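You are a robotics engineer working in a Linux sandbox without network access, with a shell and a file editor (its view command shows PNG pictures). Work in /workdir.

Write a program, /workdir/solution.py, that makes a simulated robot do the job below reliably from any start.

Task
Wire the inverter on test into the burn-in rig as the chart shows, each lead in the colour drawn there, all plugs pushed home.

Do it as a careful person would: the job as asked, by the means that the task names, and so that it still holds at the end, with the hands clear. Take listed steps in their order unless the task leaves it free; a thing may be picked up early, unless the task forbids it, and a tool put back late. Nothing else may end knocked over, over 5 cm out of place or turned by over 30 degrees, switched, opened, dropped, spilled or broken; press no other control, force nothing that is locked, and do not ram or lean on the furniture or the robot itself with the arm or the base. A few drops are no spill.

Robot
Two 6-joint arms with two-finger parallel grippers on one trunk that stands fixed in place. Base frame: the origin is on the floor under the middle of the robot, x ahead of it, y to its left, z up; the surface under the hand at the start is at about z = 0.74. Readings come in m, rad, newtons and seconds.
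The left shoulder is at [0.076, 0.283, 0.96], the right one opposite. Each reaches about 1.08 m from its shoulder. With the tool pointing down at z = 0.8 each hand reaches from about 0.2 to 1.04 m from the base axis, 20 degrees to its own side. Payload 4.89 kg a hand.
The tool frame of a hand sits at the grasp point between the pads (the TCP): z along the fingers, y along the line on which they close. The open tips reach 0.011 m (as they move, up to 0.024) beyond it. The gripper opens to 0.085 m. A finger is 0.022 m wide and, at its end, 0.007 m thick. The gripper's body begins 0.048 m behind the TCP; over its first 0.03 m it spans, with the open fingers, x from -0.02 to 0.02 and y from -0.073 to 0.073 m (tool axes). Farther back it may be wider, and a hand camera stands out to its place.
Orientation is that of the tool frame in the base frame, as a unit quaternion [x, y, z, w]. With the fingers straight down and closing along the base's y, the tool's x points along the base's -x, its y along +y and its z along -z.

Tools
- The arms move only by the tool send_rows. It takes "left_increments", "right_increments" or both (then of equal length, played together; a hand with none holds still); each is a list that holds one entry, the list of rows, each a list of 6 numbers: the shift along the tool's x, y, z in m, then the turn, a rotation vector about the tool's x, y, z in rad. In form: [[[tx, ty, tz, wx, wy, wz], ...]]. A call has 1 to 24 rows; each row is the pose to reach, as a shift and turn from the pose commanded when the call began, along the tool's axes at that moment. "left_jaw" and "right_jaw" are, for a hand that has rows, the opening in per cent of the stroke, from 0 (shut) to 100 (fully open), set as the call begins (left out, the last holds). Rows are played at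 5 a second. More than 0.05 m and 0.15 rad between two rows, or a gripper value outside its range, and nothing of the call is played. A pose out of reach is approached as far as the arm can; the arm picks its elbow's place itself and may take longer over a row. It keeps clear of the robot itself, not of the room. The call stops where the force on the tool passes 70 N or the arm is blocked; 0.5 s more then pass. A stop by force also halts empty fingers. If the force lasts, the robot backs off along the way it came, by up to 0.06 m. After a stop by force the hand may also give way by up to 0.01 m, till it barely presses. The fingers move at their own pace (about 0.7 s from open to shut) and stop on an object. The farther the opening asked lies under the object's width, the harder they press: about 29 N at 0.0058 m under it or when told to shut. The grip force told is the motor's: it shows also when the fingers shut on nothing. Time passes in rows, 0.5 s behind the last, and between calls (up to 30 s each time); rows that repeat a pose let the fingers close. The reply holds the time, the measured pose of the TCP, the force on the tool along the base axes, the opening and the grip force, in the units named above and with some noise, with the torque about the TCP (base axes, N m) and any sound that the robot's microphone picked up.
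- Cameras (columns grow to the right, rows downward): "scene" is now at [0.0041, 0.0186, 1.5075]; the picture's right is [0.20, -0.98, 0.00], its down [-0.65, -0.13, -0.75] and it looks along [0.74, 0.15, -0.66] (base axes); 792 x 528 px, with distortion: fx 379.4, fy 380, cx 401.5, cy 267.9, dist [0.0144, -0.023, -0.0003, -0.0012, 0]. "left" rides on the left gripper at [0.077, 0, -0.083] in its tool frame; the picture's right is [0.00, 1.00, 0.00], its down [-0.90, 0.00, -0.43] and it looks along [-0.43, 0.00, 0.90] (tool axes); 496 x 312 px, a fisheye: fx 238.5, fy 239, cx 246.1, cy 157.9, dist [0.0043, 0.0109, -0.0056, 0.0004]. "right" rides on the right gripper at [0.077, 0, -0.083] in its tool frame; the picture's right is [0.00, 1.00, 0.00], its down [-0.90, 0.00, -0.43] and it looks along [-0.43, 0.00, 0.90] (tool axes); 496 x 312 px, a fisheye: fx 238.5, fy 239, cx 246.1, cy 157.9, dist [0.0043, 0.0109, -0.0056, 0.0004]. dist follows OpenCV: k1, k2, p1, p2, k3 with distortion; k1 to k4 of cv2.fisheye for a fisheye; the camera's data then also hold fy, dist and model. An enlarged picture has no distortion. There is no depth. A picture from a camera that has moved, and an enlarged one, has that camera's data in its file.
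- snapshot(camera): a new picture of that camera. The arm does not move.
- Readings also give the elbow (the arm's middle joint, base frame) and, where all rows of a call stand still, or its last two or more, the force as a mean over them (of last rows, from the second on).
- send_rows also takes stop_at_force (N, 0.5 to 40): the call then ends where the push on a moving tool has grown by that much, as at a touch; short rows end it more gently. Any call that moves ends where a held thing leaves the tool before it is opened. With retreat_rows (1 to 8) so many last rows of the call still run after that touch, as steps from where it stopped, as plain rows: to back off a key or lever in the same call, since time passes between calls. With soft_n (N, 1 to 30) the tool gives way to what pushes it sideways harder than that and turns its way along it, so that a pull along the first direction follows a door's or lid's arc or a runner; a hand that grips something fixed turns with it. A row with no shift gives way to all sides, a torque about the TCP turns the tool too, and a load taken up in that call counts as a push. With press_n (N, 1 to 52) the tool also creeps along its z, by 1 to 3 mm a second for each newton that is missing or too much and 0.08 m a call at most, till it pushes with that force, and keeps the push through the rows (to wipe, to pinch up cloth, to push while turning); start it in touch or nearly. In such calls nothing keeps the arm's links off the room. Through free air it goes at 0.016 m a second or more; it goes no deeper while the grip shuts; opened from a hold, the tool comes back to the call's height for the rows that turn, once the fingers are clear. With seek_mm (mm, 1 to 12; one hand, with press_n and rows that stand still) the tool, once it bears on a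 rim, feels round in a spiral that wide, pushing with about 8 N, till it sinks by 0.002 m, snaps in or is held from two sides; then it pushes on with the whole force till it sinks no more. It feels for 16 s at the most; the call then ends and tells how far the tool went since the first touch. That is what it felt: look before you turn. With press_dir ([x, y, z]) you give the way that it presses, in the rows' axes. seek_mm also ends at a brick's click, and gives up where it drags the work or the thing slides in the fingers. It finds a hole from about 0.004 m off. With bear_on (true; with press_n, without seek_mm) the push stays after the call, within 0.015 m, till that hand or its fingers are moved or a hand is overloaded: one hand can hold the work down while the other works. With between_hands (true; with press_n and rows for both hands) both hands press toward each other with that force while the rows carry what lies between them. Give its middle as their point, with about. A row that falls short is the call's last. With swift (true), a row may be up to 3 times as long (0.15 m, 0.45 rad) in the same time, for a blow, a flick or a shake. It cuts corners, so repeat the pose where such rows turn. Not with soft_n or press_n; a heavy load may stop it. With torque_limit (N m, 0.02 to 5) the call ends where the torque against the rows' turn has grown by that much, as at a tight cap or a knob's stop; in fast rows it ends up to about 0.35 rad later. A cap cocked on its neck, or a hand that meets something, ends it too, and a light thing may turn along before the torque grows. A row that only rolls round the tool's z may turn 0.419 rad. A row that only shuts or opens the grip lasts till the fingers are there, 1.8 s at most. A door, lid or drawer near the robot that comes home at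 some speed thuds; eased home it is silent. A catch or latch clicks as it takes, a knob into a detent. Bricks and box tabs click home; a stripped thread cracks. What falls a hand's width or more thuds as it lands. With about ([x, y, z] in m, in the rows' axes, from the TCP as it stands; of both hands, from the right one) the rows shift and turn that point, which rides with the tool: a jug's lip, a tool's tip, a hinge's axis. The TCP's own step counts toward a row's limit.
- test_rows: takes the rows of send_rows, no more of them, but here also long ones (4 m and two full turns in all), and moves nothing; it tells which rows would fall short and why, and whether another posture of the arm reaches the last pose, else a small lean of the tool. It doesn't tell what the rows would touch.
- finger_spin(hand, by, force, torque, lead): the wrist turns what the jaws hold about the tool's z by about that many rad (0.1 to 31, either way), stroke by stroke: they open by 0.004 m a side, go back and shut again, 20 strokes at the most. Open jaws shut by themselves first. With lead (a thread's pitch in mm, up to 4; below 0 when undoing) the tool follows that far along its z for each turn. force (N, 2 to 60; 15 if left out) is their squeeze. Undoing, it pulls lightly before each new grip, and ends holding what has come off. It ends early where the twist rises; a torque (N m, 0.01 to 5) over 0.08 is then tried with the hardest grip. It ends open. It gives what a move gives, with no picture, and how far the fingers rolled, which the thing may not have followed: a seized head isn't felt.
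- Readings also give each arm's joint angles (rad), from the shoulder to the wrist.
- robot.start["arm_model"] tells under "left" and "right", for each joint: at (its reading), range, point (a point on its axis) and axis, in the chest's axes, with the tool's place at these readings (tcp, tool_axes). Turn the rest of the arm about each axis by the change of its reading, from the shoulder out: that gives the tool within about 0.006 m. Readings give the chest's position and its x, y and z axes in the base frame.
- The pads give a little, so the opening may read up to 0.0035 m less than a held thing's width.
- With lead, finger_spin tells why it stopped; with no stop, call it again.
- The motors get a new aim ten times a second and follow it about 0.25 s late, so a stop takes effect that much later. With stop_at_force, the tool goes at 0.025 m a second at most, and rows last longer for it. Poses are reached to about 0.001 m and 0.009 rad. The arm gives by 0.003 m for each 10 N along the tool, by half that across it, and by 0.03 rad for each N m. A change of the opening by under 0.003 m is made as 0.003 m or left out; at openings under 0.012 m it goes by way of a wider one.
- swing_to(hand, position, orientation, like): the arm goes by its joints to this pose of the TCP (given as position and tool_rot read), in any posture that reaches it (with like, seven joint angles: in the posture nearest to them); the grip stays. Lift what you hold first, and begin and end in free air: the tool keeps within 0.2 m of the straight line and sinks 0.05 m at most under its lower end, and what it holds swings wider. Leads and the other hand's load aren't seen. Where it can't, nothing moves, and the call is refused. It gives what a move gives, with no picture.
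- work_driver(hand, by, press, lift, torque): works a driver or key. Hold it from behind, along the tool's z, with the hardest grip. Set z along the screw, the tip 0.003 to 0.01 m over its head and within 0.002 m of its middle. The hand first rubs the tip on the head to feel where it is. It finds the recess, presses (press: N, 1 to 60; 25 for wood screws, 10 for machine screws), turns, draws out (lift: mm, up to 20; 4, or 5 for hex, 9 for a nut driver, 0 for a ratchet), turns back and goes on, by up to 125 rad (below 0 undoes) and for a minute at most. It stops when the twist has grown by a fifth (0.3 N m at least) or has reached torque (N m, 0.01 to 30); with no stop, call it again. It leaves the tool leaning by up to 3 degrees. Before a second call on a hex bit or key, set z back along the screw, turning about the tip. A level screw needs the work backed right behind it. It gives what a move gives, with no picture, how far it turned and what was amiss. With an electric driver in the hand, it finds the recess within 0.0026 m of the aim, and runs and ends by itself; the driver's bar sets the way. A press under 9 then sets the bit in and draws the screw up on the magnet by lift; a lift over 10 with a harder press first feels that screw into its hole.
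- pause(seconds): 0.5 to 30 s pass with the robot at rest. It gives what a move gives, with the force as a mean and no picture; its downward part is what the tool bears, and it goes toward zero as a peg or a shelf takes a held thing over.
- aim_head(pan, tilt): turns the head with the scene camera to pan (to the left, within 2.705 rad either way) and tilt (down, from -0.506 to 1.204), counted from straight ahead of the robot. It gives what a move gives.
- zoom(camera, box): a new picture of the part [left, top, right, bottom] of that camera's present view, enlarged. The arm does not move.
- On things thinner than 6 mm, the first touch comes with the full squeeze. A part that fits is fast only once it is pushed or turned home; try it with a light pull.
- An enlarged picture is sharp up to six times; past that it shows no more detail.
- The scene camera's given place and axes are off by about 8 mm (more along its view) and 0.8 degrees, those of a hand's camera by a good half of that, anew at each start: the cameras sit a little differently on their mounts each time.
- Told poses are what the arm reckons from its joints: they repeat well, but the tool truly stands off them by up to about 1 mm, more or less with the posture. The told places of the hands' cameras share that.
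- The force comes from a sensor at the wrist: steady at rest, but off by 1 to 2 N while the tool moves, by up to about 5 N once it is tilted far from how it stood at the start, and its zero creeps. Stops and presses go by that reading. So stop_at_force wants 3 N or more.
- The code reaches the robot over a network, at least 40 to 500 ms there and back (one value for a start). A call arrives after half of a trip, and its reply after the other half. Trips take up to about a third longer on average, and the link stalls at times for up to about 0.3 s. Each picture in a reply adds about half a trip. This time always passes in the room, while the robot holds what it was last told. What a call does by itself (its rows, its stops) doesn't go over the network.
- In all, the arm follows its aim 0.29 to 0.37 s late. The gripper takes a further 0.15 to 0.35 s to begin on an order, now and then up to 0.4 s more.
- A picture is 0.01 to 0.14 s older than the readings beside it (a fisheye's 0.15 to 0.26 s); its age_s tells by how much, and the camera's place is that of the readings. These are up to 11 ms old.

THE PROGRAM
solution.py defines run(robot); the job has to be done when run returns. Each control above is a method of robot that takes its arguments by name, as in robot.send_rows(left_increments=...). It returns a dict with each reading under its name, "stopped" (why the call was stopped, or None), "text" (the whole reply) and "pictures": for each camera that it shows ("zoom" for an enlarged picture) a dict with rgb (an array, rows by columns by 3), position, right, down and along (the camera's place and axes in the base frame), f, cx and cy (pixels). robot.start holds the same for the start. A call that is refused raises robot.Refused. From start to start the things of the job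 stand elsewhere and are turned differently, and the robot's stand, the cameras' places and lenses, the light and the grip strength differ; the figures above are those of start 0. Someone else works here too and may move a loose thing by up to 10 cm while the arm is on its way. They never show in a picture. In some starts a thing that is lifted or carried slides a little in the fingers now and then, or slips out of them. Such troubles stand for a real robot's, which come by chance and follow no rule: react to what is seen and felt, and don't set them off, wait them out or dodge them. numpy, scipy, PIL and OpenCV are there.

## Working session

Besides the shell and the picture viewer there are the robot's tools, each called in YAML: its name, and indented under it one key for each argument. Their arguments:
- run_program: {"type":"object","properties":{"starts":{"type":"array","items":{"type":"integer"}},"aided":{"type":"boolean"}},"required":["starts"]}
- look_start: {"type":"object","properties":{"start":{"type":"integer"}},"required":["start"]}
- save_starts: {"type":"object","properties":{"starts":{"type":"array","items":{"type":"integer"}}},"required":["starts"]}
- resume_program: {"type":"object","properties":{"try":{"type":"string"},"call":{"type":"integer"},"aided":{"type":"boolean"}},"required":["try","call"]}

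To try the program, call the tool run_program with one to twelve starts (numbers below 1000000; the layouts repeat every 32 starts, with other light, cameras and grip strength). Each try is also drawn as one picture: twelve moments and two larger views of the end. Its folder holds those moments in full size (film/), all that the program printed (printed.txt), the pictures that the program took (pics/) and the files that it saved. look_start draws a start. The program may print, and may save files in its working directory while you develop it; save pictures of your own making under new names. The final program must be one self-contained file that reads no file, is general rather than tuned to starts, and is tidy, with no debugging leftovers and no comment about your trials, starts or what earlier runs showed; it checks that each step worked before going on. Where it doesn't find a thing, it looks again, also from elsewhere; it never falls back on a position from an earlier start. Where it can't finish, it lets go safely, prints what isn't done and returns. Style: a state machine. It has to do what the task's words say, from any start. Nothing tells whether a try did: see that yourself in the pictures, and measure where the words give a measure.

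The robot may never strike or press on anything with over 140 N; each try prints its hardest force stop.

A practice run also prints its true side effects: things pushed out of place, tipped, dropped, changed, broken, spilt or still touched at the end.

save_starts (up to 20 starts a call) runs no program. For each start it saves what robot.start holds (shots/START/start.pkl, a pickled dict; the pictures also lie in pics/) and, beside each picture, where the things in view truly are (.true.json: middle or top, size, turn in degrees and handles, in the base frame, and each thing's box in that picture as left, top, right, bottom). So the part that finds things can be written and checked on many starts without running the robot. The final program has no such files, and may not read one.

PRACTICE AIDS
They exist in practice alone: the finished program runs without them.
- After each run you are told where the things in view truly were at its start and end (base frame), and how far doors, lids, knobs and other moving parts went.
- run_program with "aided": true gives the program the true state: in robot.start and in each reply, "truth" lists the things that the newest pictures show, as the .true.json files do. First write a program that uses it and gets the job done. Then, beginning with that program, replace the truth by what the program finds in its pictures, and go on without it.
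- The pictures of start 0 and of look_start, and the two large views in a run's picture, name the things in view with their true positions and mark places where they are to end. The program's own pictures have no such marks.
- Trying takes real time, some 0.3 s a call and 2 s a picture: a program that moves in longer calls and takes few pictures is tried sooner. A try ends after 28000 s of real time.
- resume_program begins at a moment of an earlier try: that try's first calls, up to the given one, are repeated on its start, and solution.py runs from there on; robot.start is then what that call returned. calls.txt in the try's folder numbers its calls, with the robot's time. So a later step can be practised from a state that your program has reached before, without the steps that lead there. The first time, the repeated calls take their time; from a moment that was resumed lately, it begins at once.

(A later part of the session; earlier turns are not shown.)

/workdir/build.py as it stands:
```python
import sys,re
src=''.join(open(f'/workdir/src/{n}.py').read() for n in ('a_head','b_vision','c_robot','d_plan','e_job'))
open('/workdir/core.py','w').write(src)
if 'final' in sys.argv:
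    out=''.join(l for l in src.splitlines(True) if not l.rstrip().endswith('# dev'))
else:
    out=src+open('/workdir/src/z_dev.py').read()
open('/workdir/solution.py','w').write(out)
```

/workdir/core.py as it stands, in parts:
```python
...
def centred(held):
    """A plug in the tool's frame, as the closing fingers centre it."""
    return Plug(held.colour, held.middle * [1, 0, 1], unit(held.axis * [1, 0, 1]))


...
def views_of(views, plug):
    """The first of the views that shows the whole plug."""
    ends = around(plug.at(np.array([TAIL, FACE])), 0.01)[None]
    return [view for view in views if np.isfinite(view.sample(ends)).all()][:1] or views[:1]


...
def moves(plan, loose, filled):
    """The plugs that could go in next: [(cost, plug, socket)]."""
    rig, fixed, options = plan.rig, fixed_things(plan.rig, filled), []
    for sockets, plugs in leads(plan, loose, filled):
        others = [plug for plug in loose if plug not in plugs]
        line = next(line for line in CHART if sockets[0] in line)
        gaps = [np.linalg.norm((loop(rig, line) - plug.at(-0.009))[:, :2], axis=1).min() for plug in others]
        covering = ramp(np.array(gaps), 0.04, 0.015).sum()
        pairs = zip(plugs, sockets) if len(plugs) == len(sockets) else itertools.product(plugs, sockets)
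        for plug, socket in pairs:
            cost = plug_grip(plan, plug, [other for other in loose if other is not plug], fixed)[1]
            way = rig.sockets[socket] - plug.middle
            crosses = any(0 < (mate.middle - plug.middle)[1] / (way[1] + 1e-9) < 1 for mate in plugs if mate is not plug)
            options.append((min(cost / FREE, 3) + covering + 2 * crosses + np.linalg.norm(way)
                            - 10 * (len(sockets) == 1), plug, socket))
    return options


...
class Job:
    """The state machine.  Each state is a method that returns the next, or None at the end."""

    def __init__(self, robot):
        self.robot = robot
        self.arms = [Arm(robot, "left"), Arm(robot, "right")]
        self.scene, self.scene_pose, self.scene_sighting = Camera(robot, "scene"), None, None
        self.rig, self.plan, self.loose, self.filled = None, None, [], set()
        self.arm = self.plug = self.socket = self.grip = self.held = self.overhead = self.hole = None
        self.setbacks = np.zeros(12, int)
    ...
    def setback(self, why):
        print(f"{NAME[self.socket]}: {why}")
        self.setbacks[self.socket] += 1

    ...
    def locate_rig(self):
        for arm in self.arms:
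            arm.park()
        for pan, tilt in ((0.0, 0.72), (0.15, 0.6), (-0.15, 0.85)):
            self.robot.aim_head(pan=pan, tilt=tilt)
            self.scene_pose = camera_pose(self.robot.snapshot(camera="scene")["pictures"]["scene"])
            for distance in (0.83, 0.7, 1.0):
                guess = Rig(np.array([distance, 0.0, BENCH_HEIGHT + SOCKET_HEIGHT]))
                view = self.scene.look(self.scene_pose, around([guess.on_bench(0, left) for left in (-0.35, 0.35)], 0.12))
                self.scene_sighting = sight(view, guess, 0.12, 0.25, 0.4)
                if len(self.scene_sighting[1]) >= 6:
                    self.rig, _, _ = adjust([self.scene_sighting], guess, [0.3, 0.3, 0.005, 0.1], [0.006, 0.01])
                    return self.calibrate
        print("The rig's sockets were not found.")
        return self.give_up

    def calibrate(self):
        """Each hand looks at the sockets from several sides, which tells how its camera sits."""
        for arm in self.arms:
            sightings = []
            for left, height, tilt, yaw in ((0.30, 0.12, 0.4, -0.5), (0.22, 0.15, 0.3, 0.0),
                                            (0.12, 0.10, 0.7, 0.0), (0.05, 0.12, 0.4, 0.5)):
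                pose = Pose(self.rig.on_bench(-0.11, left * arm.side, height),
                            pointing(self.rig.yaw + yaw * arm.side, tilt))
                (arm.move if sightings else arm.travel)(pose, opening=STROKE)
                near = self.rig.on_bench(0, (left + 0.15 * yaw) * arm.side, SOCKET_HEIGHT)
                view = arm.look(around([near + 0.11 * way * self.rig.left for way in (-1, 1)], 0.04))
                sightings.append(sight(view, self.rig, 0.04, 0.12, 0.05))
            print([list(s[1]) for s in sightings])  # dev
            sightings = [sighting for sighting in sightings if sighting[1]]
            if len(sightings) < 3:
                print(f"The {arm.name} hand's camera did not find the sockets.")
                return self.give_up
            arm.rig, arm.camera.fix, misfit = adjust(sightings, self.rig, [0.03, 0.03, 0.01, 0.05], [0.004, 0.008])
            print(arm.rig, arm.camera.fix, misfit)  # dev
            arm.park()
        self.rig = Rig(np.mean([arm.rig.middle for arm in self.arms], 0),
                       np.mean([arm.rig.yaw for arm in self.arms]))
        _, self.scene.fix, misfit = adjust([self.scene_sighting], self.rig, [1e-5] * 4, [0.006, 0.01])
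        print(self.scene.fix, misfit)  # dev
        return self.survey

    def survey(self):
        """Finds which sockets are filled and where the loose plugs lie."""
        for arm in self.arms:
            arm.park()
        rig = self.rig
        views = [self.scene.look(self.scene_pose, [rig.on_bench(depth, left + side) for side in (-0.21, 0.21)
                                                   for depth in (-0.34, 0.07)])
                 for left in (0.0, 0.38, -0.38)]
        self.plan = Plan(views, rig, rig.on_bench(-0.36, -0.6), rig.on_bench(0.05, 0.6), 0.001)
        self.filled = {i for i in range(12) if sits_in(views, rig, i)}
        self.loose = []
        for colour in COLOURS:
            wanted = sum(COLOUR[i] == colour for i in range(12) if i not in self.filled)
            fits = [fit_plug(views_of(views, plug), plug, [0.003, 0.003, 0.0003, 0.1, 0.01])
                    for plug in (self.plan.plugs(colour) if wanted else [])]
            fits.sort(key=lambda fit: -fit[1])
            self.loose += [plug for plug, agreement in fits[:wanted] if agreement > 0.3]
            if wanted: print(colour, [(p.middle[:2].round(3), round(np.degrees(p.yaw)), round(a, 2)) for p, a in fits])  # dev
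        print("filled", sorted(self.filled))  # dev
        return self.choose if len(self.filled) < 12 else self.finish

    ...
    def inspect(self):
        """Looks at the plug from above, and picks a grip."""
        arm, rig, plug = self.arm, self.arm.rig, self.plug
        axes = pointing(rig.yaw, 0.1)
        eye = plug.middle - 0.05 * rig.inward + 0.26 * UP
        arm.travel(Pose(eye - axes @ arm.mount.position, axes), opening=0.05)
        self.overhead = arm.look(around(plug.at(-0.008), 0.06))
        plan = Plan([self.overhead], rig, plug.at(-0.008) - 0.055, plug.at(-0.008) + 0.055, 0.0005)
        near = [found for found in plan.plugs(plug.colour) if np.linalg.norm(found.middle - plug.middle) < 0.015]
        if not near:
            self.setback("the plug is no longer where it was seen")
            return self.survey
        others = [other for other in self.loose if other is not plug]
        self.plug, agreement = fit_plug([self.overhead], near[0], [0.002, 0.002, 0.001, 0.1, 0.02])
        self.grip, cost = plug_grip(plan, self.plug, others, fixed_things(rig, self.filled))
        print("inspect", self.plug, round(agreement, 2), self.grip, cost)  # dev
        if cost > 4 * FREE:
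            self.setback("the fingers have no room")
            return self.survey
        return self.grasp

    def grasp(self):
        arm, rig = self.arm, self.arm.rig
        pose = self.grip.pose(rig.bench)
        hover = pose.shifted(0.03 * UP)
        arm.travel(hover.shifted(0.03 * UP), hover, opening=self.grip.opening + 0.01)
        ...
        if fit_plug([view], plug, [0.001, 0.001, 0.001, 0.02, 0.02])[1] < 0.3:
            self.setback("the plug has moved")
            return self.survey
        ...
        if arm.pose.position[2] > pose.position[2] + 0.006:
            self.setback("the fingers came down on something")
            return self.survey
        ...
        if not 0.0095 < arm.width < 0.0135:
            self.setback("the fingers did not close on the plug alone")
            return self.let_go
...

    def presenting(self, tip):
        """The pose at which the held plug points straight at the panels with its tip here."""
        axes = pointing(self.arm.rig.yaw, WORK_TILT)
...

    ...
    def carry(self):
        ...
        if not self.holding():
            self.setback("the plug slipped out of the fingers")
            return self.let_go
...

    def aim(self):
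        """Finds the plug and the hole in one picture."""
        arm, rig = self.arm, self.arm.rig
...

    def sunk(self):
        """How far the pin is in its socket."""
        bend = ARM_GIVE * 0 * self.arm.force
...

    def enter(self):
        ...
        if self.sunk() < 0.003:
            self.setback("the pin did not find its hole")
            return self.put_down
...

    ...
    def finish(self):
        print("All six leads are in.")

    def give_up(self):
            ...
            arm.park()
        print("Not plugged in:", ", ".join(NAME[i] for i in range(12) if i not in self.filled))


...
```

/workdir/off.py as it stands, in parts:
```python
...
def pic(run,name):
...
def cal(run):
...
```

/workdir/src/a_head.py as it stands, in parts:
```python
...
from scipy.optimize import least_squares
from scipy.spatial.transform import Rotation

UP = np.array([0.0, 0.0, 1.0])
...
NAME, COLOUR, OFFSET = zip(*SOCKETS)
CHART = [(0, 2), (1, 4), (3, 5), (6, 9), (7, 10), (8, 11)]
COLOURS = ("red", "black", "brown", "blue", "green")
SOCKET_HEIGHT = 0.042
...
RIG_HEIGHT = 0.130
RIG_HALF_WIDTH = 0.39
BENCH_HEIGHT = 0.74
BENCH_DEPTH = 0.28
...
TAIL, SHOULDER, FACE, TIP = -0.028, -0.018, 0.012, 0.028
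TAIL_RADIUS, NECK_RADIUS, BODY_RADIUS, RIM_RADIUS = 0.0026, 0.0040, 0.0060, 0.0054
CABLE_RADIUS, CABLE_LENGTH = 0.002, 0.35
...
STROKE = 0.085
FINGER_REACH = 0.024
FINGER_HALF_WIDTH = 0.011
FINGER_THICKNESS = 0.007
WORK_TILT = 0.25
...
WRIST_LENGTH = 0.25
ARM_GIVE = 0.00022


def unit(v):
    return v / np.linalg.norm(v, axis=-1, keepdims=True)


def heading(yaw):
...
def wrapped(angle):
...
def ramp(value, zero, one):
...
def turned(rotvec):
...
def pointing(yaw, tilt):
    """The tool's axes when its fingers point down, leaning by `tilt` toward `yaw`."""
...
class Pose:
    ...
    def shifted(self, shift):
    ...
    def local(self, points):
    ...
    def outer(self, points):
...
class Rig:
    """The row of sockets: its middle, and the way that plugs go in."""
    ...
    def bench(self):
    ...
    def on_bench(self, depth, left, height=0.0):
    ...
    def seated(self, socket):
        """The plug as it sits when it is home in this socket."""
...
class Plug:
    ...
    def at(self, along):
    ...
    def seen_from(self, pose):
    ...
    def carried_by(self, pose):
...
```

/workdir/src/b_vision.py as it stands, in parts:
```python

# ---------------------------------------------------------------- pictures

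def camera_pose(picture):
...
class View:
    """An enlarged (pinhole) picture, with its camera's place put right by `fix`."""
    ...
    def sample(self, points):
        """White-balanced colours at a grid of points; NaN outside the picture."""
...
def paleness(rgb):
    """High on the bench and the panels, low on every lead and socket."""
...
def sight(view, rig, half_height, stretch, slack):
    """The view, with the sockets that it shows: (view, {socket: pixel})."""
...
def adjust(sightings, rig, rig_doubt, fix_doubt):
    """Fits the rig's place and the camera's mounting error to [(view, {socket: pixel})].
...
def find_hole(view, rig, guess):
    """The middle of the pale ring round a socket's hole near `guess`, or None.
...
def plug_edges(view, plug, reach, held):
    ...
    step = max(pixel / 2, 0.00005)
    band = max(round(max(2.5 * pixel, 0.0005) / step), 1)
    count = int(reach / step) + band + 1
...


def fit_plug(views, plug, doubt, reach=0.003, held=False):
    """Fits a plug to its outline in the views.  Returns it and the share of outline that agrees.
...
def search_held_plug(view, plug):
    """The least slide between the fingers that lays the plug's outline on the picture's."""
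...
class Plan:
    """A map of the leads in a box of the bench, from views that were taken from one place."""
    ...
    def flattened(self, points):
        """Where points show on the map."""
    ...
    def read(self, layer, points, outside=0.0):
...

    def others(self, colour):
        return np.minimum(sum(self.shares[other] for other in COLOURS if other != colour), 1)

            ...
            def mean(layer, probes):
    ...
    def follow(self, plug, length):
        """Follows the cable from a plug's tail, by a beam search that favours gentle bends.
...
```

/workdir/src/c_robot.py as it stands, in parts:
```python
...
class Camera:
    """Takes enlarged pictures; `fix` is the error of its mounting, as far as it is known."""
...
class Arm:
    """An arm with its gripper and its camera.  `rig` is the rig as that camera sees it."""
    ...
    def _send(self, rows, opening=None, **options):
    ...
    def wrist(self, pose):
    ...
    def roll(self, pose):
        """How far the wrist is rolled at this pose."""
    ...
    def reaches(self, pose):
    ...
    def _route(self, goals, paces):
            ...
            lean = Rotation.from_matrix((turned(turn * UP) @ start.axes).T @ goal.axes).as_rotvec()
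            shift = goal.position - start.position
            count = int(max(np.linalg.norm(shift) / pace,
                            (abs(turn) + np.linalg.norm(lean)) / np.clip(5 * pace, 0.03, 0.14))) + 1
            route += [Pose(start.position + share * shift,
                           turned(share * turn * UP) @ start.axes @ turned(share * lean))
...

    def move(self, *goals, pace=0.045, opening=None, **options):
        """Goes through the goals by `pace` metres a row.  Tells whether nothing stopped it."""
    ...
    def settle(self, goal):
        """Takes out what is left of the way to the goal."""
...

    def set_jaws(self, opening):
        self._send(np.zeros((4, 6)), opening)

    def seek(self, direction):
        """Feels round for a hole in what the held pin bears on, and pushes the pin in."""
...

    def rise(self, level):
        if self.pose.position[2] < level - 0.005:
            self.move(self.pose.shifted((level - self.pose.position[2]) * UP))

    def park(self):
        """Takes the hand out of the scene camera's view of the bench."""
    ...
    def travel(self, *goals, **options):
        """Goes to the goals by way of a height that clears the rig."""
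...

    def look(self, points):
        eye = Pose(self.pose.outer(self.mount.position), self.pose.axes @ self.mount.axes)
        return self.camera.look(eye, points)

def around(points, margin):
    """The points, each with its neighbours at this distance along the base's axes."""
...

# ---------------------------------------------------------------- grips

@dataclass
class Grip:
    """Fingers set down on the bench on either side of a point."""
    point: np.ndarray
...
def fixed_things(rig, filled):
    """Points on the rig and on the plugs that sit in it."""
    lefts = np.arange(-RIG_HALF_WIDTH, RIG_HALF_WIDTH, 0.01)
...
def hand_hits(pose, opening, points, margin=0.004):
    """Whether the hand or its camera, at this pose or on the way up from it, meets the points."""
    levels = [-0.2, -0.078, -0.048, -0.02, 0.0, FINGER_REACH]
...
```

View /workdir/v/a.png

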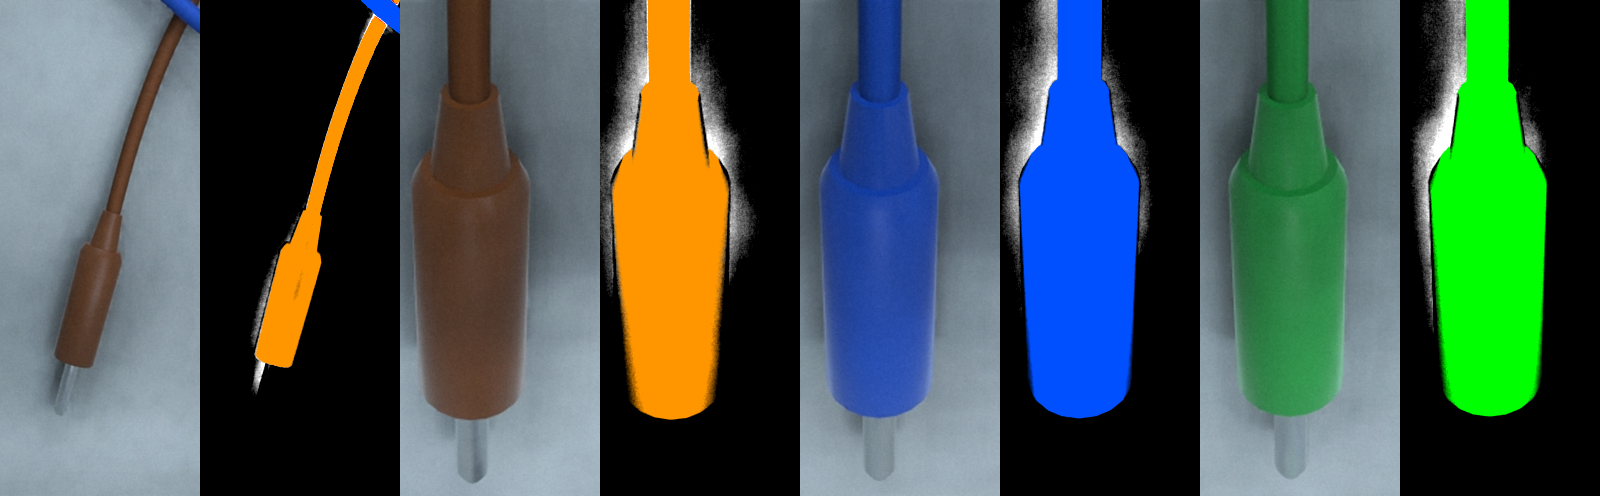

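```bash
cd /workdir && python - <<'E'
p='src/b_vision.py'; s=open(p).read()
s=s.replace("band = max(round(max(2.5 * pixel, 0.0005) / step), 1)","band = round(max(2.5 * pixel, 0.0005 if held else 0.001) / step)")
s=s.replace('''    def others(self, colour):''','''    def add_pins(self, plugs):
        """Marks the bare pins as taken, since their metal looks like the bench."""
        for plug in plugs:
            self.taken[self.near(plug.at(np.linspace(FACE, TIP, 9)), 0.0025)] = 1

    def near(self, points, distance):
        """The cells of the map within this distance of the points."""
        gaps = cKDTree(points[:, :2]).query(self.points[..., :2], distance_upper_bound=distance)[0]
        return np.isfinite(gaps)

    def others(self, colour):''')
open(p,'w').write(s)
p='src/a_head.py'; s=open(p).read()
s=s.replace("from scipy.spatial.transform","from scipy.spatial import cKDTree\nfrom scipy.spatial.transform")
open(p,'w').write(s)
p='src/c_robot.py'; s=open(p).read()
s=s[:s.index("\n\n# ---------------------------------------------------------------- grips")]
s=s.replace('''            shift = goal.position - start.position
            count = int(max(np.linalg.norm(shift) / pace,
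                            (abs(turn) + np.linalg.norm(lean)) / np.clip(5 * pace, 0.03, 0.14))) + 1
''','''            shift = goal.position - start.position
            count = int(0.98 + max(np.linalg.norm(shift) / pace,
                                   (abs(turn) + np.linalg.norm(lean)) / np.clip(5 * pace, 0.03, 0.14)))
''')
s=s.replace('''    def set_jaws(self, opening):
        self._send(np.zeros((4, 6)), opening)
''','''    def set_jaws(self, opening, shift=np.zeros(3)):
        self._send([[*shift @ self.pose.axes, 0, 0, 0]] * 3, opening)

    def relax(self):
        """Yields to the force on the tool, so that the hand does not spring when it opens."""
        for _ in range(2):
            if np.linalg.norm(self.force) > 6:
                self.move(self.pose.shifted(ARM_GIVE * self.force), pace=0.003)
''')
s=s.replace('''    def look(self, points):
        eye''','''    def look_down(self, eye, tilt, points):
        """Takes the camera to `eye`, high over the bench, and looks at the points."""
        axes = pointing(self.rig.yaw, tilt)
        self.travel(Pose(eye - axes @ self.mount.position, axes), opening=STROKE)
        return self.look(points)

    def look(self, points):
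        eye''')
s=s.replace('''    def rise(self, level):
        if self.pose.position[2] < level - 0.005:
            self.move(self.pose.shifted((level - self.pose.position[2]) * UP))

''','')
open(p,'w').write(s)
E
cat > src/d_plan.py <<'E'


# ---------------------------------------------------------------- grips

@dataclass
class Grip:
    """Fingers set down on the bench on either side of a point."""
    point: np.ndarray
    yaw: float
    tilt: float
    opening: float

    def pose(self, bench):
        axes = pointing(self.yaw, self.tilt)
        height = bench + FINGER_REACH * np.cos(self.tilt) + FINGER_HALF_WIDTH * np.sin(self.tilt)
        return Pose(self.point + axes[:, 2] * (height - self.point[2]) / axes[2, 2], axes)

    def clutter(self, plan, inner):
        """Square millimetres of leads where the fingers go, from `inner` off the middle outward."""
        along = np.linspace(-1, 1, 25) * (FINGER_HALF_WIDTH + 0.001)
        across = np.arange(inner, self.opening / 2 + FINGER_THICKNESS + 0.0015, 0.001)
        points = (self.point + along[:, None, None] * heading(self.yaw)
                  + np.append(across, -across)[:, None] * heading(self.yaw + np.pi / 2))
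        return np.sum(plan.read(plan.taken, plan.flattened(points), 1.0) > 0.6)


def fixed_things(rig, filled):
    """Points on the rig and on the plugs that sit in it."""
    lefts = np.arange(-RIG_HALF_WIDTH, RIG_HALF_WIDTH, 0.01)
    section = [(0, height) for height in np.arange(0, RIG_HEIGHT, 0.01)]
    section += [(depth, RIG_HEIGHT) for depth in np.arange(0, 0.1, 0.02)]
    points = [rig.on_bench(depth, lefts[:, None], height) for depth, height in section]
    points += [around(rig.seated(i).at(np.arange(TAIL, FACE, 0.005)), BODY_RADIUS) for i in filled]
    return np.vstack(points)


def hand_hits(pose, opening, points, margin=0.004):
    """Whether the hand or its camera, at this pose or on the way up from it, meets the points."""
    levels = [-0.2, -0.078, -0.048, -0.02, 0.0, FINGER_REACH]
    half_x = [0.045, 0.038, 0.02, 0.015, FINGER_HALF_WIDTH, FINGER_HALF_WIDTH]
    half_y = [0.045, 0.073, 0.066, *(opening / 2 + np.array([0.03, 0.015, FINGER_THICKNESS]))]
    points = points[np.linalg.norm((points - pose.position)[:, :2], axis=1) < 0.17]
    x, y, z = pose.local(np.vstack([points - rise * UP for rise in (0, 0.02, 0.04, 0.07)])).T
    fingers = ((z < FINGER_REACH + margin) & (np.abs(x) < np.interp(z, levels, half_x) + margin)
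               & (np.abs(y) < np.interp(z, levels, half_y) + margin))
    camera = (z < -0.055) & (z > -0.15) & (x > 0) & (x < 0.11) & (np.abs(y) < 0.035)
    return bool(np.any(fingers | camera))


def plug_grip(plan, plug, fixed):
    """The best grip on a plug's body for putting it in, and its cost, which is under 1 if clear."""
    best, least = None, np.inf
    for along, opening, aside in itertools.product((-0.009, -0.0065, -0.0115, -0.004),
                                                   (0.022, 0.018), (0, -0.0015, 0.0015)):
        grip = Grip(plug.at(along) + aside * heading(plug.yaw + np.pi / 2), plug.yaw, WORK_TILT, opening)
        cost = (grip.clutter(plan, BODY_RADIUS + 0.002 + abs(aside)) / 25
                + 40 * abs(along + 0.009) + 25 * (0.022 - opening + abs(aside)))
        if cost < least and not hand_hits(grip.pose(plan.rig.bench), opening, fixed):
            best, least = grip, cost
    return best, least


def cable_grips(plan, plug, cable, fixed, arm):
    """Grips on the cable behind a plug: (cost, grip, length of cable up to the grip)."""
    for index in range(2, len(cable) - 4, 2):
        point, length = cable[index], 0.005 * index
        way = (cable[index - 2] - cable[index + 2]) * [1, 1, 0]
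        if (plan.read(plan.shares[plug.colour], cable[index - 2:index + 3]).mean() < 0.4
                or not plan.read(plan.bench, point - 0.015 * plan.rig.inward)):
            continue
        for sense in (1, -1):
            grip = Grip(point, np.arctan2(*(sense * way)[1::-1]), 0.0, 0.018)
            pose = grip.pose(plan.rig.bench)
            if arm.reaches(pose) and not hand_hits(pose, grip.opening, fixed):
                yield grip.clutter(plan, 0.005) / 10 + 15 * length + 0.2 * abs(grip.yaw), grip, length


def plan_shift(plan, plug, fixed, arm, socket, anchor):
    """A way to draw a hemmed-in plug by its cable to open bench: (grip, grip at the goal) or None.

    `anchor` is the tail of the lead's other plug, if that is seated.
    """
    rig = plan.rig
    paths, _, scores = plan.follow(plug, 0.15)[-1]
    cable = paths[scores.argmax()]
    body = plug.at(np.linspace(TAIL, TIP - 0.01, 8))
    own = plan.near(plug.at(np.linspace(TAIL, TIP, 30)), 0.009) | plan.near(cable, 0.006)
    room = ndimage.distance_transform_edt(~ndimage.binary_opening((plan.taken > 0.6) & ~own)) * plan.step
    steps = np.arange(-0.15, 0.151, 0.01)
    shifts = np.array([(x, y, 0) for x in steps for y in steps if 0.025 < np.hypot(x, y) < 0.16])

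    def crowding(points, wide, narrow):
        return ramp(plan.read(room, points).min(1), wide, narrow)

    choices = []
    for cost, grip, length in cable_grips(plan, plug, cable, fixed, arm):
        goals = grip.point + shifts
        way = grip.point + np.linspace(0.1, 1, 20)[:, None] * shifts[:, None]
        cost = (cost + 1.5 * crowding(way, 0.016, 0.004) + 5 * np.linalg.norm(shifts, axis=1)
                + 5 * np.linalg.norm(goals - socket, axis=1) + 20 * (rig.depth(goals) < 0.03 - BENCH_DEPTH))
        if anchor is not None:
            cost += 20 * (np.linalg.norm(goals - anchor, axis=1) > CABLE_LENGTH - length - 0.06)
        for yaw in (plug.yaw, *(rig.yaw + np.linspace(-1, 1, 5))):
            turn = wrapped(yaw - plug.yaw)
            laid = goals[:, None] + (body - grip.point) @ turned(turn * UP).T
            behind = goals[:, None] + (cable[:round(length / 0.005)] - grip.point) @ turned(turn * UP).T
            total = (cost + 8 * crowding(laid, 0.035, 0.012) + crowding(behind, 0.008, 0.002)
                     + 8 * ramp(rig.depth(laid).max(1), -0.08, -0.04) + abs(turn) * (0.3 + 10 * length)
                     + 2 * max(abs(wrapped(yaw - rig.yaw)) - 0.6, 0))
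            for best in np.argsort(total)[:3]:
                choices.append((total[best], grip, Grip(goals[best], grip.yaw + turn, 0.0, grip.opening)))
    for cost, grip, goal in sorted(choices, key=lambda choice: choice[0]):
        poses = [end.pose(rig.bench) for end in (grip, goal)]
        if (cost < 20 and arm.reaches(poses[1]) and not hand_hits(poses[1], goal.opening, fixed)
                and abs(arm.roll(poses[1]) - arm.roll(poses[0])) < np.pi + 0.3):
            print("shift plan", round(cost, 2), grip, goal)  # dev
            return grip, goal
    return None


def centred(held):
    """A plug in the tool's frame, as the closing fingers centre it."""
    return Plug(held.colour, held.middle * [1, 0, 1], unit(held.axis * [1, 0, 1]))


# ---------------------------------------------------------------- what to do next

def views_of(views, plug):
    """The first of the views that shows the whole plug."""
    ends = around(plug.at(np.array([TAIL, FACE])), 0.012)[None]
    return [view for view in views if np.isfinite(view.sample(ends)).all()][:1] or views[:1]


def standing_out(views, rig, socket):
    """How far the plug in a socket is short of home; None if the socket is empty."""
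    plug = rig.seated(socket)
    views = views_of(views, plug)
    strip = plug.at(np.linspace(-0.022, -0.008, 8))
    body, panel = (paleness(views[0].sample(strip + np.outer(asides, rig.left)[:, None]))
                   for asides in ((-0.003, 0, 0.003), (-0.02, -0.014, 0.014, 0.02)))
    if np.mean(body < 0.65 * np.percentile(panel, 70)) < 0.7:
        return None
    fits = [fit_plug(views, Plug(plug.colour, plug.at(-gap), plug.axis), [0.003, 0.0005, 0.0002, 0.02, 0.005])
            for gap in (0, 0.004, 0.008)]
    print("   seated", socket, [(round(1e3 * (plug.middle - f.middle) @ plug.axis, 1), round(q, 2)) for f, q in fits]) if max(q for f, q in fits[1:]) > fits[0][1] + 0.05 or fits[0][1] < 0.4 else 0  # dev
    found, _ = max(fits, key=lambda fit: fit[1] + 10 * rig.depth(fit[0].middle))
    return (plug.middle - found.middle) @ plug.axis


def leads(plan, loose, filled):
    """Sorts the loose plugs by the lines of the chart: {line: plugs from left to right}."""
    found = {}
    for colour in COLOURS:
        lines = [line for line in CHART if COLOUR[line[0]] == colour and not filled.issuperset(line)]
        lines.sort(key=filled.isdisjoint)
        plugs = sorted((plug for plug in loose if plug.colour == colour), key=lambda plug: -plug.middle[1])
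        if len(lines) == 1:
            found[lines[0]] = plugs
        elif lines:
            ends = [plan.rig.seated(i) for line in lines for i in line if i in filled] + plugs
            links = np.array([plan.links(end, ends) for end in ends]).reshape(len(ends), len(ends))
            print("links", links[np.triu_indices(len(ends), 1)].round(), links.T[np.triu_indices(len(ends), 1)].round())  # dev
            links = np.pad(links + links.T, (0, 4 - len(ends)), constant_values=-30)
            pairing = max((((0, 1), (2, 3)), ((0, 2), (1, 3)), ((0, 3), (1, 2))),
                          key=lambda pairs: sum(links[pair] for pair in pairs))
            for line, pair in zip(lines, pairing):
                found[line] = [plug for plug in plugs if ends.index(plug) in pair]
    return found


def hindrance(rig, line, plugs):
    """How much the finished loop of a line of the chart will be in the way of these plugs."""
    first, second = (rig.seated(i).at(TAIL) for i in line)
    half = np.linalg.norm(second - first) / 2
    sag = np.sqrt(2 * (CABLE_LENGTH / np.pi) ** 2 - half ** 2) - 0.005
    angles = np.linspace(0, np.pi, 40)[:, None]
    loop = (first + second) / 2 + (first - second) / 2 * np.cos(angles) - sag * np.sin(angles) * rig.inward
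    total = 0.0
    for plug in plugs:
        gaps = np.linalg.norm((loop - plug.at(-0.009))[:, :2], axis=1)
        offset = plug.middle - (first + second) / 2
        within = np.hypot(offset @ rig.left / half, min(offset @ rig.inward, 0) / sag) < 1
        total += max(ramp(gaps.min(), 0.045, 0.015), 0.4 * within)
    return total


def moves(plan, loose, filled):
    """The plugs that could go in next: [(cost, plug, socket)].

    A lead that is begun comes first, then the one that leaves the others most room.
    """
    rig, fixed, options = plan.rig, fixed_things(plan.rig, filled), []
    lines = leads(plan, loose, filled)
    harm = {(a, b): hindrance(rig, a, lines[b]) for a, b in itertools.permutations(lines, 2)}
    for line, plugs in lines.items():
        ahead = min(sum(harm[pair] for pair in itertools.combinations((line, *order), 2))
                    for order in itertools.permutations(set(lines) - {line}))
        sockets = [i for i in line if i not in filled]
        pairs = zip(plugs, sockets) if len(plugs) == len(sockets) else itertools.product(plugs, sockets)
        blocked = {plug: min(plug_grip(plan, plug, fixed)[1] / 2, 1) for plug in plugs}
        for plug, socket in pairs:
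            way = rig.sockets[socket] - plug.middle
            crosses = any(0 < (mate.middle - plug.middle)[1] * np.sign(way[1]) < abs(way[1]) + 0.01 for mate in plugs)
            options.append((ahead + 0.5 * (blocked[plug] + sum(blocked.values())) + 0.4 * crosses
                            + np.linalg.norm(way) - 10 * (len(sockets) == 1), plug, socket))
    return options
E
cat > src/e_job.py <<'E'


# ---------------------------------------------------------------- the job

class Job:
    """The state machine.  Each state is a method that returns the next, or None at the end."""

    def __init__(self, robot):
        self.robot = robot
        self.arms = [Arm(robot, "left"), Arm(robot, "right")]
        self.scene, self.scene_pose, self.scene_sighting = Camera(robot, "scene"), None, None
        self.rig, self.plan, self.loose, self.filled, self.gaps = None, None, [], set(), {}
        self.arm = self.plug = self.socket = self.grip = self.held = self.overhead = self.hole = None
        self.slid = False
        self.setbacks = np.zeros(12, int)

    def run(self):
        state = self.locate_rig
        while state:
            state = state()

    def setback(self, why):
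        print(f"{NAME[self.socket]}: {why}")
        self.setbacks[self.socket] += 1

    # ---- finding things

    def locate_rig(self):
        for arm in self.arms:
            arm.park()
        for pan, tilt in ((0.0, 0.72), (0.15, 0.6), (-0.15, 0.85)):
            self.robot.aim_head(pan=pan, tilt=tilt)
            self.scene_pose = camera_pose(self.robot.snapshot(camera="scene")["pictures"]["scene"])
            for distance in (0.83, 0.7, 1.0):
                guess = Rig(np.array([distance, 0.0, BENCH_HEIGHT + SOCKET_HEIGHT]))
                view = self.scene.look(self.scene_pose, around([guess.on_bench(0, left) for left in (-0.35, 0.35)], 0.12))
                self.scene_sighting = sight(view, guess, 0.12, 0.25, 0.4)
                if len(self.scene_sighting[1]) >= 6:
                    self.rig, _, _ = adjust([self.scene_sighting], guess, [0.3, 0.3, 0.005, 0.1], [0.006, 0.01])
                    return self.calibrate
        print("The rig's sockets were not found.")
        return self.give_up

    def calibrate(self):
        """Each hand looks at the sockets from several sides, which tells how its camera sits."""
        for arm in self.arms:
            sightings = []
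            for left, height, tilt, yaw in ((0.30, 0.12, 0.4, -0.5), (0.22, 0.15, 0.3, 0.0),
                                            (0.12, 0.10, 0.7, 0.0), (0.05, 0.12, 0.4, 0.5)):
                pose = Pose(self.rig.on_bench(-0.11, left * arm.side, height),
                            pointing(self.rig.yaw + yaw * arm.side, tilt))
                (arm.move if sightings else arm.travel)(pose, opening=STROKE)
                near = self.rig.on_bench(0, (left + 0.15 * yaw) * arm.side, SOCKET_HEIGHT)
                view = arm.look(around([near + 0.11 * way * self.rig.left for way in (-1, 1)], 0.04))
                sightings.append(sight(view, self.rig, 0.04, 0.12, 0.05))
            print([len(s[1]) for s in sightings], len(self.scene_sighting[1]))  # dev
            sightings = [sighting for sighting in sightings if sighting[1]]
            if len(sightings) < 3:
                print(f"The {arm.name} hand's camera did not find the sockets.")
                return self.give_up
            arm.rig, arm.camera.fix, misfit = adjust(sightings, self.rig, [0.03, 0.03, 0.01, 0.05], [0.004, 0.008])
            print(arm.rig, arm.camera.fix, misfit)  # dev
            arm.park()
        self.rig = Rig(np.mean([arm.rig.middle for arm in self.arms], 0),
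                       np.mean([arm.rig.yaw for arm in self.arms]))
        _, self.scene.fix, misfit = adjust([self.scene_sighting], self.rig, [1e-5] * 4, [0.006, 0.01])
        print(self.scene.fix, misfit)  # dev
        return self.survey

    def survey(self):
        """Finds which sockets are filled and where the loose plugs lie."""
        for arm in self.arms:
            arm.park()
        rig = self.rig
        views = [self.scene.look(self.scene_pose, [rig.on_bench(depth, left + side) for side in (-0.21, 0.21)
                                                   for depth in (-0.33, 0.1)])
                 for left in (0.0, 0.38, -0.38)]
        self.plan = Plan(views, rig, rig.on_bench(-0.36, -0.6), rig.on_bench(0.05, 0.6), 0.001)
        self.gaps = {i: gap for i in range(12) if (gap := standing_out(views, rig, i)) is not None}
        self.filled, self.loose = set(self.gaps), []
        for colour in COLOURS:
            wanted = sum(COLOUR[i] == colour for i in range(12) if i not in self.filled)
            fits = [fit_plug(views_of(views, plug), plug, [0.003, 0.003, 0.0003, 0.1, 0.01])
                    for plug in (self.plan.plugs(colour) if wanted else [])]
            fits.sort(key=lambda fit: -fit[1])
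            self.loose += [plug for plug, agreement in fits[:wanted] if agreement > 0.3]
            if wanted and (len(fits) != wanted or fits[-1][1] < 0.7): print(colour, wanted, [(p.middle[:2].round(3), round(np.degrees(p.yaw)), round(a, 2)) for p, a in fits])  # dev
        self.plan.add_pins(self.loose)
        print("filled", {i: round(1e3 * g, 1) for i, g in self.gaps.items()})  # dev
        return self.choose

    def choose(self):
        for socket, gap in self.gaps.items():
            if gap > HOME_GAP and self.setbacks[socket] < PATIENCE:
                self.socket, self.arm = socket, self.nearest_arm([self.rig.seated(socket)])
                self.setback("the plug is not quite home")
                return self.press_home
        if len(self.filled) == 12:
            return self.finish
        options = [option for option in moves(self.plan, self.loose, self.filled)
                   if self.setbacks[option[2]] < PATIENCE]
        if not options:
            return self.give_up
        _, self.plug, self.socket = min(options, key=lambda option: option[0] + 0.3 * self.setbacks[option[2]])
        self.arm = self.nearest_arm([self.plug, self.rig.seated(self.socket)])
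        print("==", self.socket, self.arm.name, self.plug.middle, round(np.degrees(self.plug.yaw)), [(round(o[0], 1), o[2]) for o in options])  # dev
        return self.inspect

    def nearest_arm(self, plugs):
        poses = [Grip(plug.middle, plug.yaw, WORK_TILT, 0).pose(self.rig.bench) for plug in plugs]
        return min(self.arms, key=lambda arm: max(np.linalg.norm(arm.wrist(pose)) for pose in poses))

    # ---- picking a plug up

    def find_again(self, plan):
        """Finds the chosen plug in the hand's map.  Tells whether it is still there."""
        gaps = {found: np.linalg.norm(found.middle - self.plug.middle) for found in plan.plugs(self.plug.colour)}
        if min(gaps.values(), default=1) > 0.015:
            self.setback("the plug is no longer where it was seen")
            return False
        self.loose.remove(self.plug)
        self.plug, _ = fit_plug([self.overhead], min(gaps, key=gaps.get), [0.002, 0.002, 0.0002, 0.1, 0.005])
        self.loose.append(self.plug)
        plan.add_pins(self.loose)
        return True

    def inspect(self):
        """Looks at the plug from above, and picks a grip on it."""
        arm, rig, spot = self.arm, self.arm.rig, self.plug.at(-0.008)
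        self.overhead = arm.look_down(spot - 0.04 * rig.inward + 0.26 * UP, 0.1, around(spot, 0.06))
        plan = Plan([self.overhead], rig, spot - 0.055, spot + 0.055, 0.0005)
        if not self.find_again(plan):
            return self.survey
        self.grip, cost = plug_grip(plan, self.plug, fixed_things(rig, self.filled))
        print("inspect", self.plug.middle, self.grip, round(cost, 2))  # dev
        if cost > 1 + 0.3 * self.setbacks[self.socket] or not arm.reaches(self.grip.pose(rig.bench)):
            return self.draw_clear
        return self.grasp

    def set_down_fingers(self, grip):
        """Lowers the open fingers till they touch.  Tells whether that was the bench."""
        arm, pose = self.arm, grip.pose(self.arm.rig.bench)
        arm.move(pose.shifted(0.006 * UP), pose.shifted(-0.004 * UP), pace=[0.005, 0.0013],
                 opening=grip.opening, stop_at_force=4)
        print("touch", arm.pose.position - pose.position, bool(arm.stopped))  # dev
        if arm.pose.position[2] > pose.position[2] + 0.006:
            self.setback("the fingers came down on something")
            return False
        return True

    def draw_clear(self):
        """Draws a plug that the fingers cannot get at out into the open, by its cable."""
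        self.setback("no room to grip the plug, drawing it clear")
        self.arm = arm = min(self.arms, key=lambda arm: np.linalg.norm(self.plug.middle[:2] - arm.foot))
        rig = arm.rig
        spot = rig.on_bench(-0.14, (self.plug.middle - rig.middle) @ rig.left)
        self.overhead = arm.look_down(spot - 0.02 * rig.inward + 0.35 * UP, -0.1, around(spot, 0.17))
        plan = Plan([self.overhead], rig, spot - 0.17, spot + 0.17, 0.001)
        if not self.find_again(plan):
            return self.survey
        mate = next(sum(line) - self.socket for line in CHART if self.socket in line)
        anchor = rig.seated(mate).at(TAIL) if mate in self.filled else None
        shift = plan_shift(plan, self.plug, fixed_things(rig, self.filled), arm, rig.sockets[self.socket], anchor)
        if shift is None:
            return self.survey
        start, goal = (grip.pose(rig.bench) for grip in shift)
        arm.travel(start.shifted(0.06 * UP), start.shifted(0.03 * UP), opening=shift[0].opening)
        if self.set_down_fingers(shift[0]):
            arm.set_jaws(0.0, 0.0005 * UP)
            print("cable", arm.width)  # dev
            if 0.001 < arm.width < 0.007:
                arm.move(start.shifted(0.008 * UP), goal.shifted(0.008 * UP), goal.shifted(0.002 * UP),
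                         pace=[0.004, 0.01, 0.003], stop_at_force=8)
                print("drawn", arm.pose.position - goal.position, arm.force, arm.width, bool(arm.stopped))  # dev
        return self.let_go

    def grasp(self):
        arm, rig = self.arm, self.arm.rig
        hover = self.grip.pose(rig.bench).shifted(0.03 * UP)
        arm.travel(hover.shifted(0.03 * UP), hover, opening=self.grip.opening + 0.004)
        view = arm.look(around(self.plug.at(np.array([TAIL, FACE])), 0.012))
        plug, agreement = fit_plug([self.overhead, view], self.plug, [0.002, 0.002, 0.0004, 0.05, 0.007])
        raised, better = fit_plug([self.overhead, view], self.plug, [0.002, 0.002, 0.004, 0.05, 0.2], 0.005)
        print("hover", plug.middle - self.plug.middle, round(plug.axis[2], 3), round(agreement, 2), "raised", raised.middle - self.plug.middle, round(raised.axis[2], 3), round(better, 2))  # dev
        if better > agreement + 0.15:
            plug = raised
        if fit_plug([view], plug, [0.001, 0.001, 0.001, 0.02, 0.02])[1] < 0.25:
            self.setback("the plug has moved")
            return self.survey
        if not self.set_down_fingers(self.grip):
            return self.let_go
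        arm.set_jaws(0.0, 0.0003 * UP)
        if not 0.0095 < arm.width < 0.0135:
            print("width", arm.width)  # dev
            self.setback("the fingers did not close on the plug alone")
            return self.let_go
        self.held = centred(plug.seen_from(arm.pose))
        return self.carry

    # ---- putting it in

    def presenting(self, tip):
        """The pose at which the held plug points straight at the panels with its tip here."""
        axes = pointing(self.arm.rig.yaw, WORK_TILT)
        axes = turned(np.clip(np.cross(axes @ self.held.axis, self.arm.rig.inward), -0.15, 0.15)) @ axes
        return Pose(tip - axes @ self.held.at(TIP), axes)

    def lost_plug(self):
        """The state to go on with if the plug's body has left the fingers, else None."""
        if self.arm.width > 0.009:
            return None
        self.setback("the plug slipped out of the fingers")
        return self.put_down if self.arm.width > 0.002 else self.let_go

    def carry(self):
        arm, rig = self.arm, self.arm.rig
        socket = rig.sockets[self.socket]
        arm.move(arm.pose.shifted(0.015 * UP), arm.pose.shifted(0.07 * UP),
                 self.presenting(socket - 0.045 * rig.inward + 0.03 * UP),
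                 self.presenting(socket - 0.02 * rig.inward), pace=[0.008, 0.02, 0.025, 0.015])
        print("carried", arm.force, arm.width) if np.linalg.norm(arm.force) > 2.5 or arm.width < 0.011 else 0  # dev
        return self.lost_plug() or self.aim

    def aim(self):
        """Finds the plug and the hole in one picture."""
        arm, rig = self.arm, self.arm.rig
        socket, expected = rig.sockets[self.socket], self.held.carried_by(arm.pose)
        view = arm.look(around([expected.at(TAIL - 0.004), socket], 0.012))
        plug, agreement = fit_plug([view], expected, [0.0007, 0.001, 0.0005, 0.015, 0.02], 0.0015, held=True)
        print("aim", (1e3 * (plug.at(TIP) - expected.at(TIP))).round(1), plug.axis.round(3), round(agreement, 2))  # dev
        self.slid = agreement < 0.55
        if self.slid:
            plug, agreement = fit_plug([view], search_held_plug(view, expected),
                                       [0.001, 0.001, 0.001, 0.015, 0.05], 0.0015, held=True)
            print("SLID", (1e3 * (plug.at(TIP) - expected.at(TIP))).round(1), plug.axis.round(3), round(agreement, 2))  # dev
        if agreement < 0.4 or abs(plug.axis[2]) > 0.25:
            self.setback("the plug has turned in the fingers")
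            return self.put_down
        self.held = plug.seen_from(arm.pose)
        hole = find_hole(view, rig, socket)
        print("hole", None if hole is None else (hole - socket).round(4)) if hole is None or np.linalg.norm(hole - socket) > 0.001 else 0  # dev
        self.hole = socket if hole is None else hole
        return self.enter

    def sunk(self):
        """How far the pin is in its socket."""
        return (self.arm.pose.outer(self.held.at(TIP)) - self.hole) @ self.arm.rig.inward

    def enter(self):
        arm, inward = self.arm, self.arm.rig.inward
        clearance = 0.009 if self.slid else 0.004
        before = self.presenting(self.hole - clearance * inward)
        arm.move(before, pace=0.008)
        arm.settle(before)
        if self.lost_plug():
            return self.let_go
        arm.move(before.shifted((clearance + 0.009) * inward), pace=0.0015, stop_at_force=14)
        print("enter", round(self.sunk(), 4), arm.force, bool(arm.stopped))  # dev
        if arm.stopped:
            arm.seek(inward)
            print("SEEK", (arm.pose.outer(self.held.at(TIP)) - self.hole).round(4), arm.force, arm.snapped)  # dev
        if self.sunk() < 0.004:
            self.setback("the pin did not find its hole")
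            return self.put_down
        return self.push

    def push(self):
        """Pushes till the plug has snapped in and its face bears on the panel."""
        arm, inward, snapped = self.arm, self.arm.rig.inward, self.arm.snapped
        for _ in range(6):
            way = np.clip(TIP - FACE - self.sunk(), 0, 0.008) + 0.002
            arm.move(arm.pose.shifted(way * inward), pace=0.002)
            snapped |= arm.snapped
            print("push", round(self.sunk(), 4), arm.force, arm.snapped)  # dev
            if self.sunk() > TIP - FACE + (-0.001 if snapped else 0.005) or -arm.force @ inward > 45:
                break
        arm.relax()
        return self.let_go

    def press_home(self):
        """Shuts the fingers behind the shoulder of a plug that stands out, and pushes on that."""
        arm, rig = self.arm, self.arm.rig
        gap, plug = self.gaps[self.socket], rig.seated(self.socket)
        behind = plug.at(SHOULDER - gap - FINGER_HALF_WIDTH - 0.002)
        pose = Grip(behind, rig.yaw, WORK_TILT, 0.02).pose(behind[2] - BODY_RADIUS - 0.003)
        arm.travel(pose.shifted(0.04 * UP), opening=0.02)
        if arm.move(pose, pace=0.005, stop_at_force=5):
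            arm.set_jaws(0.0)
            print("relief", arm.width)  # dev
            for _ in range(4):
                arm.move(arm.pose.shifted((gap / 2 + 0.003) * rig.inward), pace=0.0015)
                print("press", arm.pose.position - pose.position, arm.force, arm.width, arm.snapped)  # dev
                if -arm.force @ rig.inward > 40 or rig.depth(arm.pose.position) > rig.depth(pose.position) + gap + 0.008:
                    break
            arm.relax()
        return self.let_go

    def put_down(self):
        arm, rig = self.arm, self.arm.rig
        back = arm.pose.shifted(-0.06 * rig.inward)
        arm.move(back, pace=0.01)
        arm.move(back.shifted(-SOCKET_HEIGHT * UP), pace=0.004, stop_at_force=4)
        return self.let_go

    def let_go(self):
        self.arm.set_jaws(0.022)
        self.arm.move(self.arm.pose.shifted(0.045 * UP - 0.005 * self.rig.inward), pace=0.015)
        return self.survey

    # ---- the end

    def finish(self):
        print("All six leads are in.")

    def give_up(self):
        for arm in self.arms:
            arm.park()
        print("Not plugged in:", ", ".join(NAME[i] for i in range(12) if i not in self.filled))


def run(robot):
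    Job(robot).run()
E
python - <<'E'
p='/workdir/src/a_head.py'; s=open(p).read()
s=s.replace("ARM_GIVE = 0.00022\n","ARM_GIVE = 0.00022\n\n# The job: how far a seated plug may seem to stand out, and how many setbacks a socket may have.\nHOME_GAP = 0.0015\nPATIENCE = 8\n")
open(p,'w').write(s)
E
cat > src/z_dev.py <<'E'


def run(robot):
    import time, traceback, pickle, builtins, re, io, os
    np.set_printoptions(precision=4, suppress=True, linewidth=250)
    out = open("log.txt", "w")
    def show(*a):
        line = re.sub(r"np\.(float64|int64|bool_)\(([^()]*)\)", r"\2", " ".join(map(str, a))).replace("array", "")
        line = re.sub(r"(\d\.\d{4})\d+", r"\1", line)
        out.write(line + "\n"); out.flush()
        if re.match(r"[A-Za-z +-]+: |All|Not|The|Trace", line): builtins.print(f"{spy.n} {spy.clock}", line[:600])
    globals()["print"] = show
    class Spy:
        def __init__(s): s.start, s.Refused, s.n, s.clock, s.zooms = robot.start, robot.Refused, 0, 0, 0
        def __getattr__(s, name):
            def call(**k):
                s.n += 1
                r = getattr(robot, name)(**k)
                s.zooms += name == "zoom"
                s.clock = r.get("clock", s.clock)
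                heard = [l for l in r["text"].split("\n") if l.startswith("heard") and l != "heard: snap"]
                if heard: show("   ", s.n, heard)
                if r.get("stopped") and "as much as was asked" not in r["stopped"]: show("   ", s.n, "STOPPED", r["stopped"][:140])
                return r
            return call
    spy = Spy(); job = Job(spy); t0 = time.time()
    state = job.locate_rig
    if robot.start["clock"] > 1:
        c = np.load(open("/workdir/resume.txt").read().strip() + "/cal.npz"); R = lambda a: Rig(a[:3], float(a[3]))
        job.rig, job.scene.fix = R(c["rig"]), c["scene"]
        for arm, r, f in zip(job.arms, c["rigs"], c["fixes"]): arm.rig, arm.camera.fix = R(r), f
        job.scene_pose = camera_pose(spy.snapshot(camera="scene")["pictures"]["scene"])
        state = job.survey
    try:
        while state:
            show(f"[{state.__name__} call {spy.n} zoom {spy.zooms} t {spy.clock} real {time.time() - t0:.0f}]")
            if state.__name__ == "survey":
                np.savez("cal.npz", rig=[*job.rig.middle, job.rig.yaw], scene=job.scene.fix, rigs=[[*a.rig.middle, a.rig.yaw] for a in job.arms], fixes=[a.camera.fix for a in job.arms])
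            state = state()
    except Exception:
        show(traceback.format_exc()[-1500:])
    builtins.print("gaps", [round(1e3 * float(g), 1) for g in job.gaps.values()], "real", round(time.time() - t0))
E
python build.py; cat > t9.py <<'E'
from off import *
import common
rig,sf,rigs,fixes=cal(9)
for ids in ((29,30,31),(233,234,235),(340,341,342)):
    t=time.time()
    V=[View(pic(9,i),sf) for i in ids]
    gaps={i:g for i in range(12) if (g:=standing_out(V,rig,i)) is not None}; print(gaps)
    P=Plan(V,rig,rig.on_bench(-0.36,-0.6),rig.on_bench(0.05,0.6),0.001)
    loose=[fit_plug(views_of(V,p),p,[0.003,0.003,0.0003,0.1,0.01])[0] for c in COLOURS for p in P.plugs(c)]
    P.add_pins(loose)
    print([(round(float(c),2),s) for c,p,s in moves(P,loose,set(gaps))],time.time()-t)
class Rb: start=common.start(0)
arm=Arm(Rb,'left'); t=time.time()
print(loose, plan_shift(P,loose[0],fixed_things(rig,set(gaps)),arm,rig.sockets[3],rig.seated(5).at(TAIL)),time.time()-t)
E
python t9.py
```

```text
{}
links [  41. -100. -100. -100. -100.   41.] [  41. -100. -100. -100. -100.   41.]
[(2.3, 0), (2.33, 2), (2.88, 3), (2.86, 5), (2.3, 1), (2.24, 4), (2.23, 6), (2.19, 9), (2.65, 7), (2.34, 10), (3.6, 8), (3.52, 11)] 5.651663541793823
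   seated 6 [(np.float64(1.3), np.float64(0.66)), (np.float64(1.5), np.float64(0.66)), (np.float64(6.6), np.float64(0.72))]
   seated 7 [(np.float64(0.4), np.float64(0.66)), (np.float64(5.6), np.float64(0.84)), (np.float64(5.7), np.float64(0.83))]
   seated 9 [(np.float64(0.3), np.float64(0.5)), (np.float64(0.7), np.float64(0.5)), (np.float64(8.6), np.float64(0.57))]
{0: np.float64(0.0004443991353305258), 2: np.float64(-7.150246375412715e-05), 6: np.float64(0.006603754267228238), 7: np.float64(0.005609146666542505), 8: np.float64(-6.54684114835649e-05), 9: np.float64(0.00034033904810903997), 10: np.float64(0.00047117970633679137), 11: np.float64(0.00028327905550505226)}
[(1.74, 3), (1.71, 5), (1.22, 1), (1.16, 4)] 2.5305588245391846
   seated 2 [(np.float64(0.2), np.float64(0.66)), (np.float64(0.3), np.float64(0.66)), (np.float64(7.4), np.float64(0.71))]
   seated 5 [(np.float64(0.3), np.float64(0.66)), (np.float64(5.9), np.float64(0.74)), (np.float64(6.1), np.float64(0.74))]
   seated 6 [(np.float64(1.3), np.float64(0.66)), (np.float64(6.4), np.float64(0.78)), (np.float64(6.7), np.float64(0.78))]
   seated 7 [(np.float64(0.4), np.float64(0.66)), (np.float64(5.3), np.float64(0.81)), (np.float64(5.6), np.float64(0.78))]
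   seated 9 [(np.float64(0.3), np.float64(0.48)), (np.float64(0.6), np.float64(0.5)), (np.float64(8.9), np.float64(0.55))]
{0: np.float64(0.0009122460887105392), 1: np.float64(0.00030591356641868626), 2: np.float64(0.00017484250188884624), 4: np.float64(0.0003391779023790995), 5: np.float64(0.005892834265553503), 6: np.float64(0.00637554640749944), 7: np.float64(0.005337858552045527), 8: np.float64(-4.727113924369553e-05), 9: np.float64(0.0006489070227234029), 10: np.float64(0.0003732467152435989), 11: np.float64(0.00026329140229352463)}
[(-9.91, 3)] 1.9608221054077148
shift plan 1.63 Grip(point=array([0.6667, 0.0793, 0.7458]), yaw=np.float64(-0.08382793238479806), tilt=0.0, opening=0.018) Grip(point=array([0.6267, 0.0493, 0.7458]), yaw=np.float64(-0.08382793238479806), tilt=0.0, opening=0.018)
[Plug(colour='red', middle=array([0.7248, 0.0773, 0.7458]), axis=array([ 0.9994, -0.0342,  0.0027]))] (Grip(point=array([0.6667, 0.0793, 0.7458]), yaw=np.float64(-0.08382793238479806), tilt=0.0, opening=0.018), Grip(point=array([0.6267, 0.0493, 0.7458]), yaw=np.float64(-0.08382793238479806), tilt=0.0, opening=0.018)) 0.3572671413421631
```

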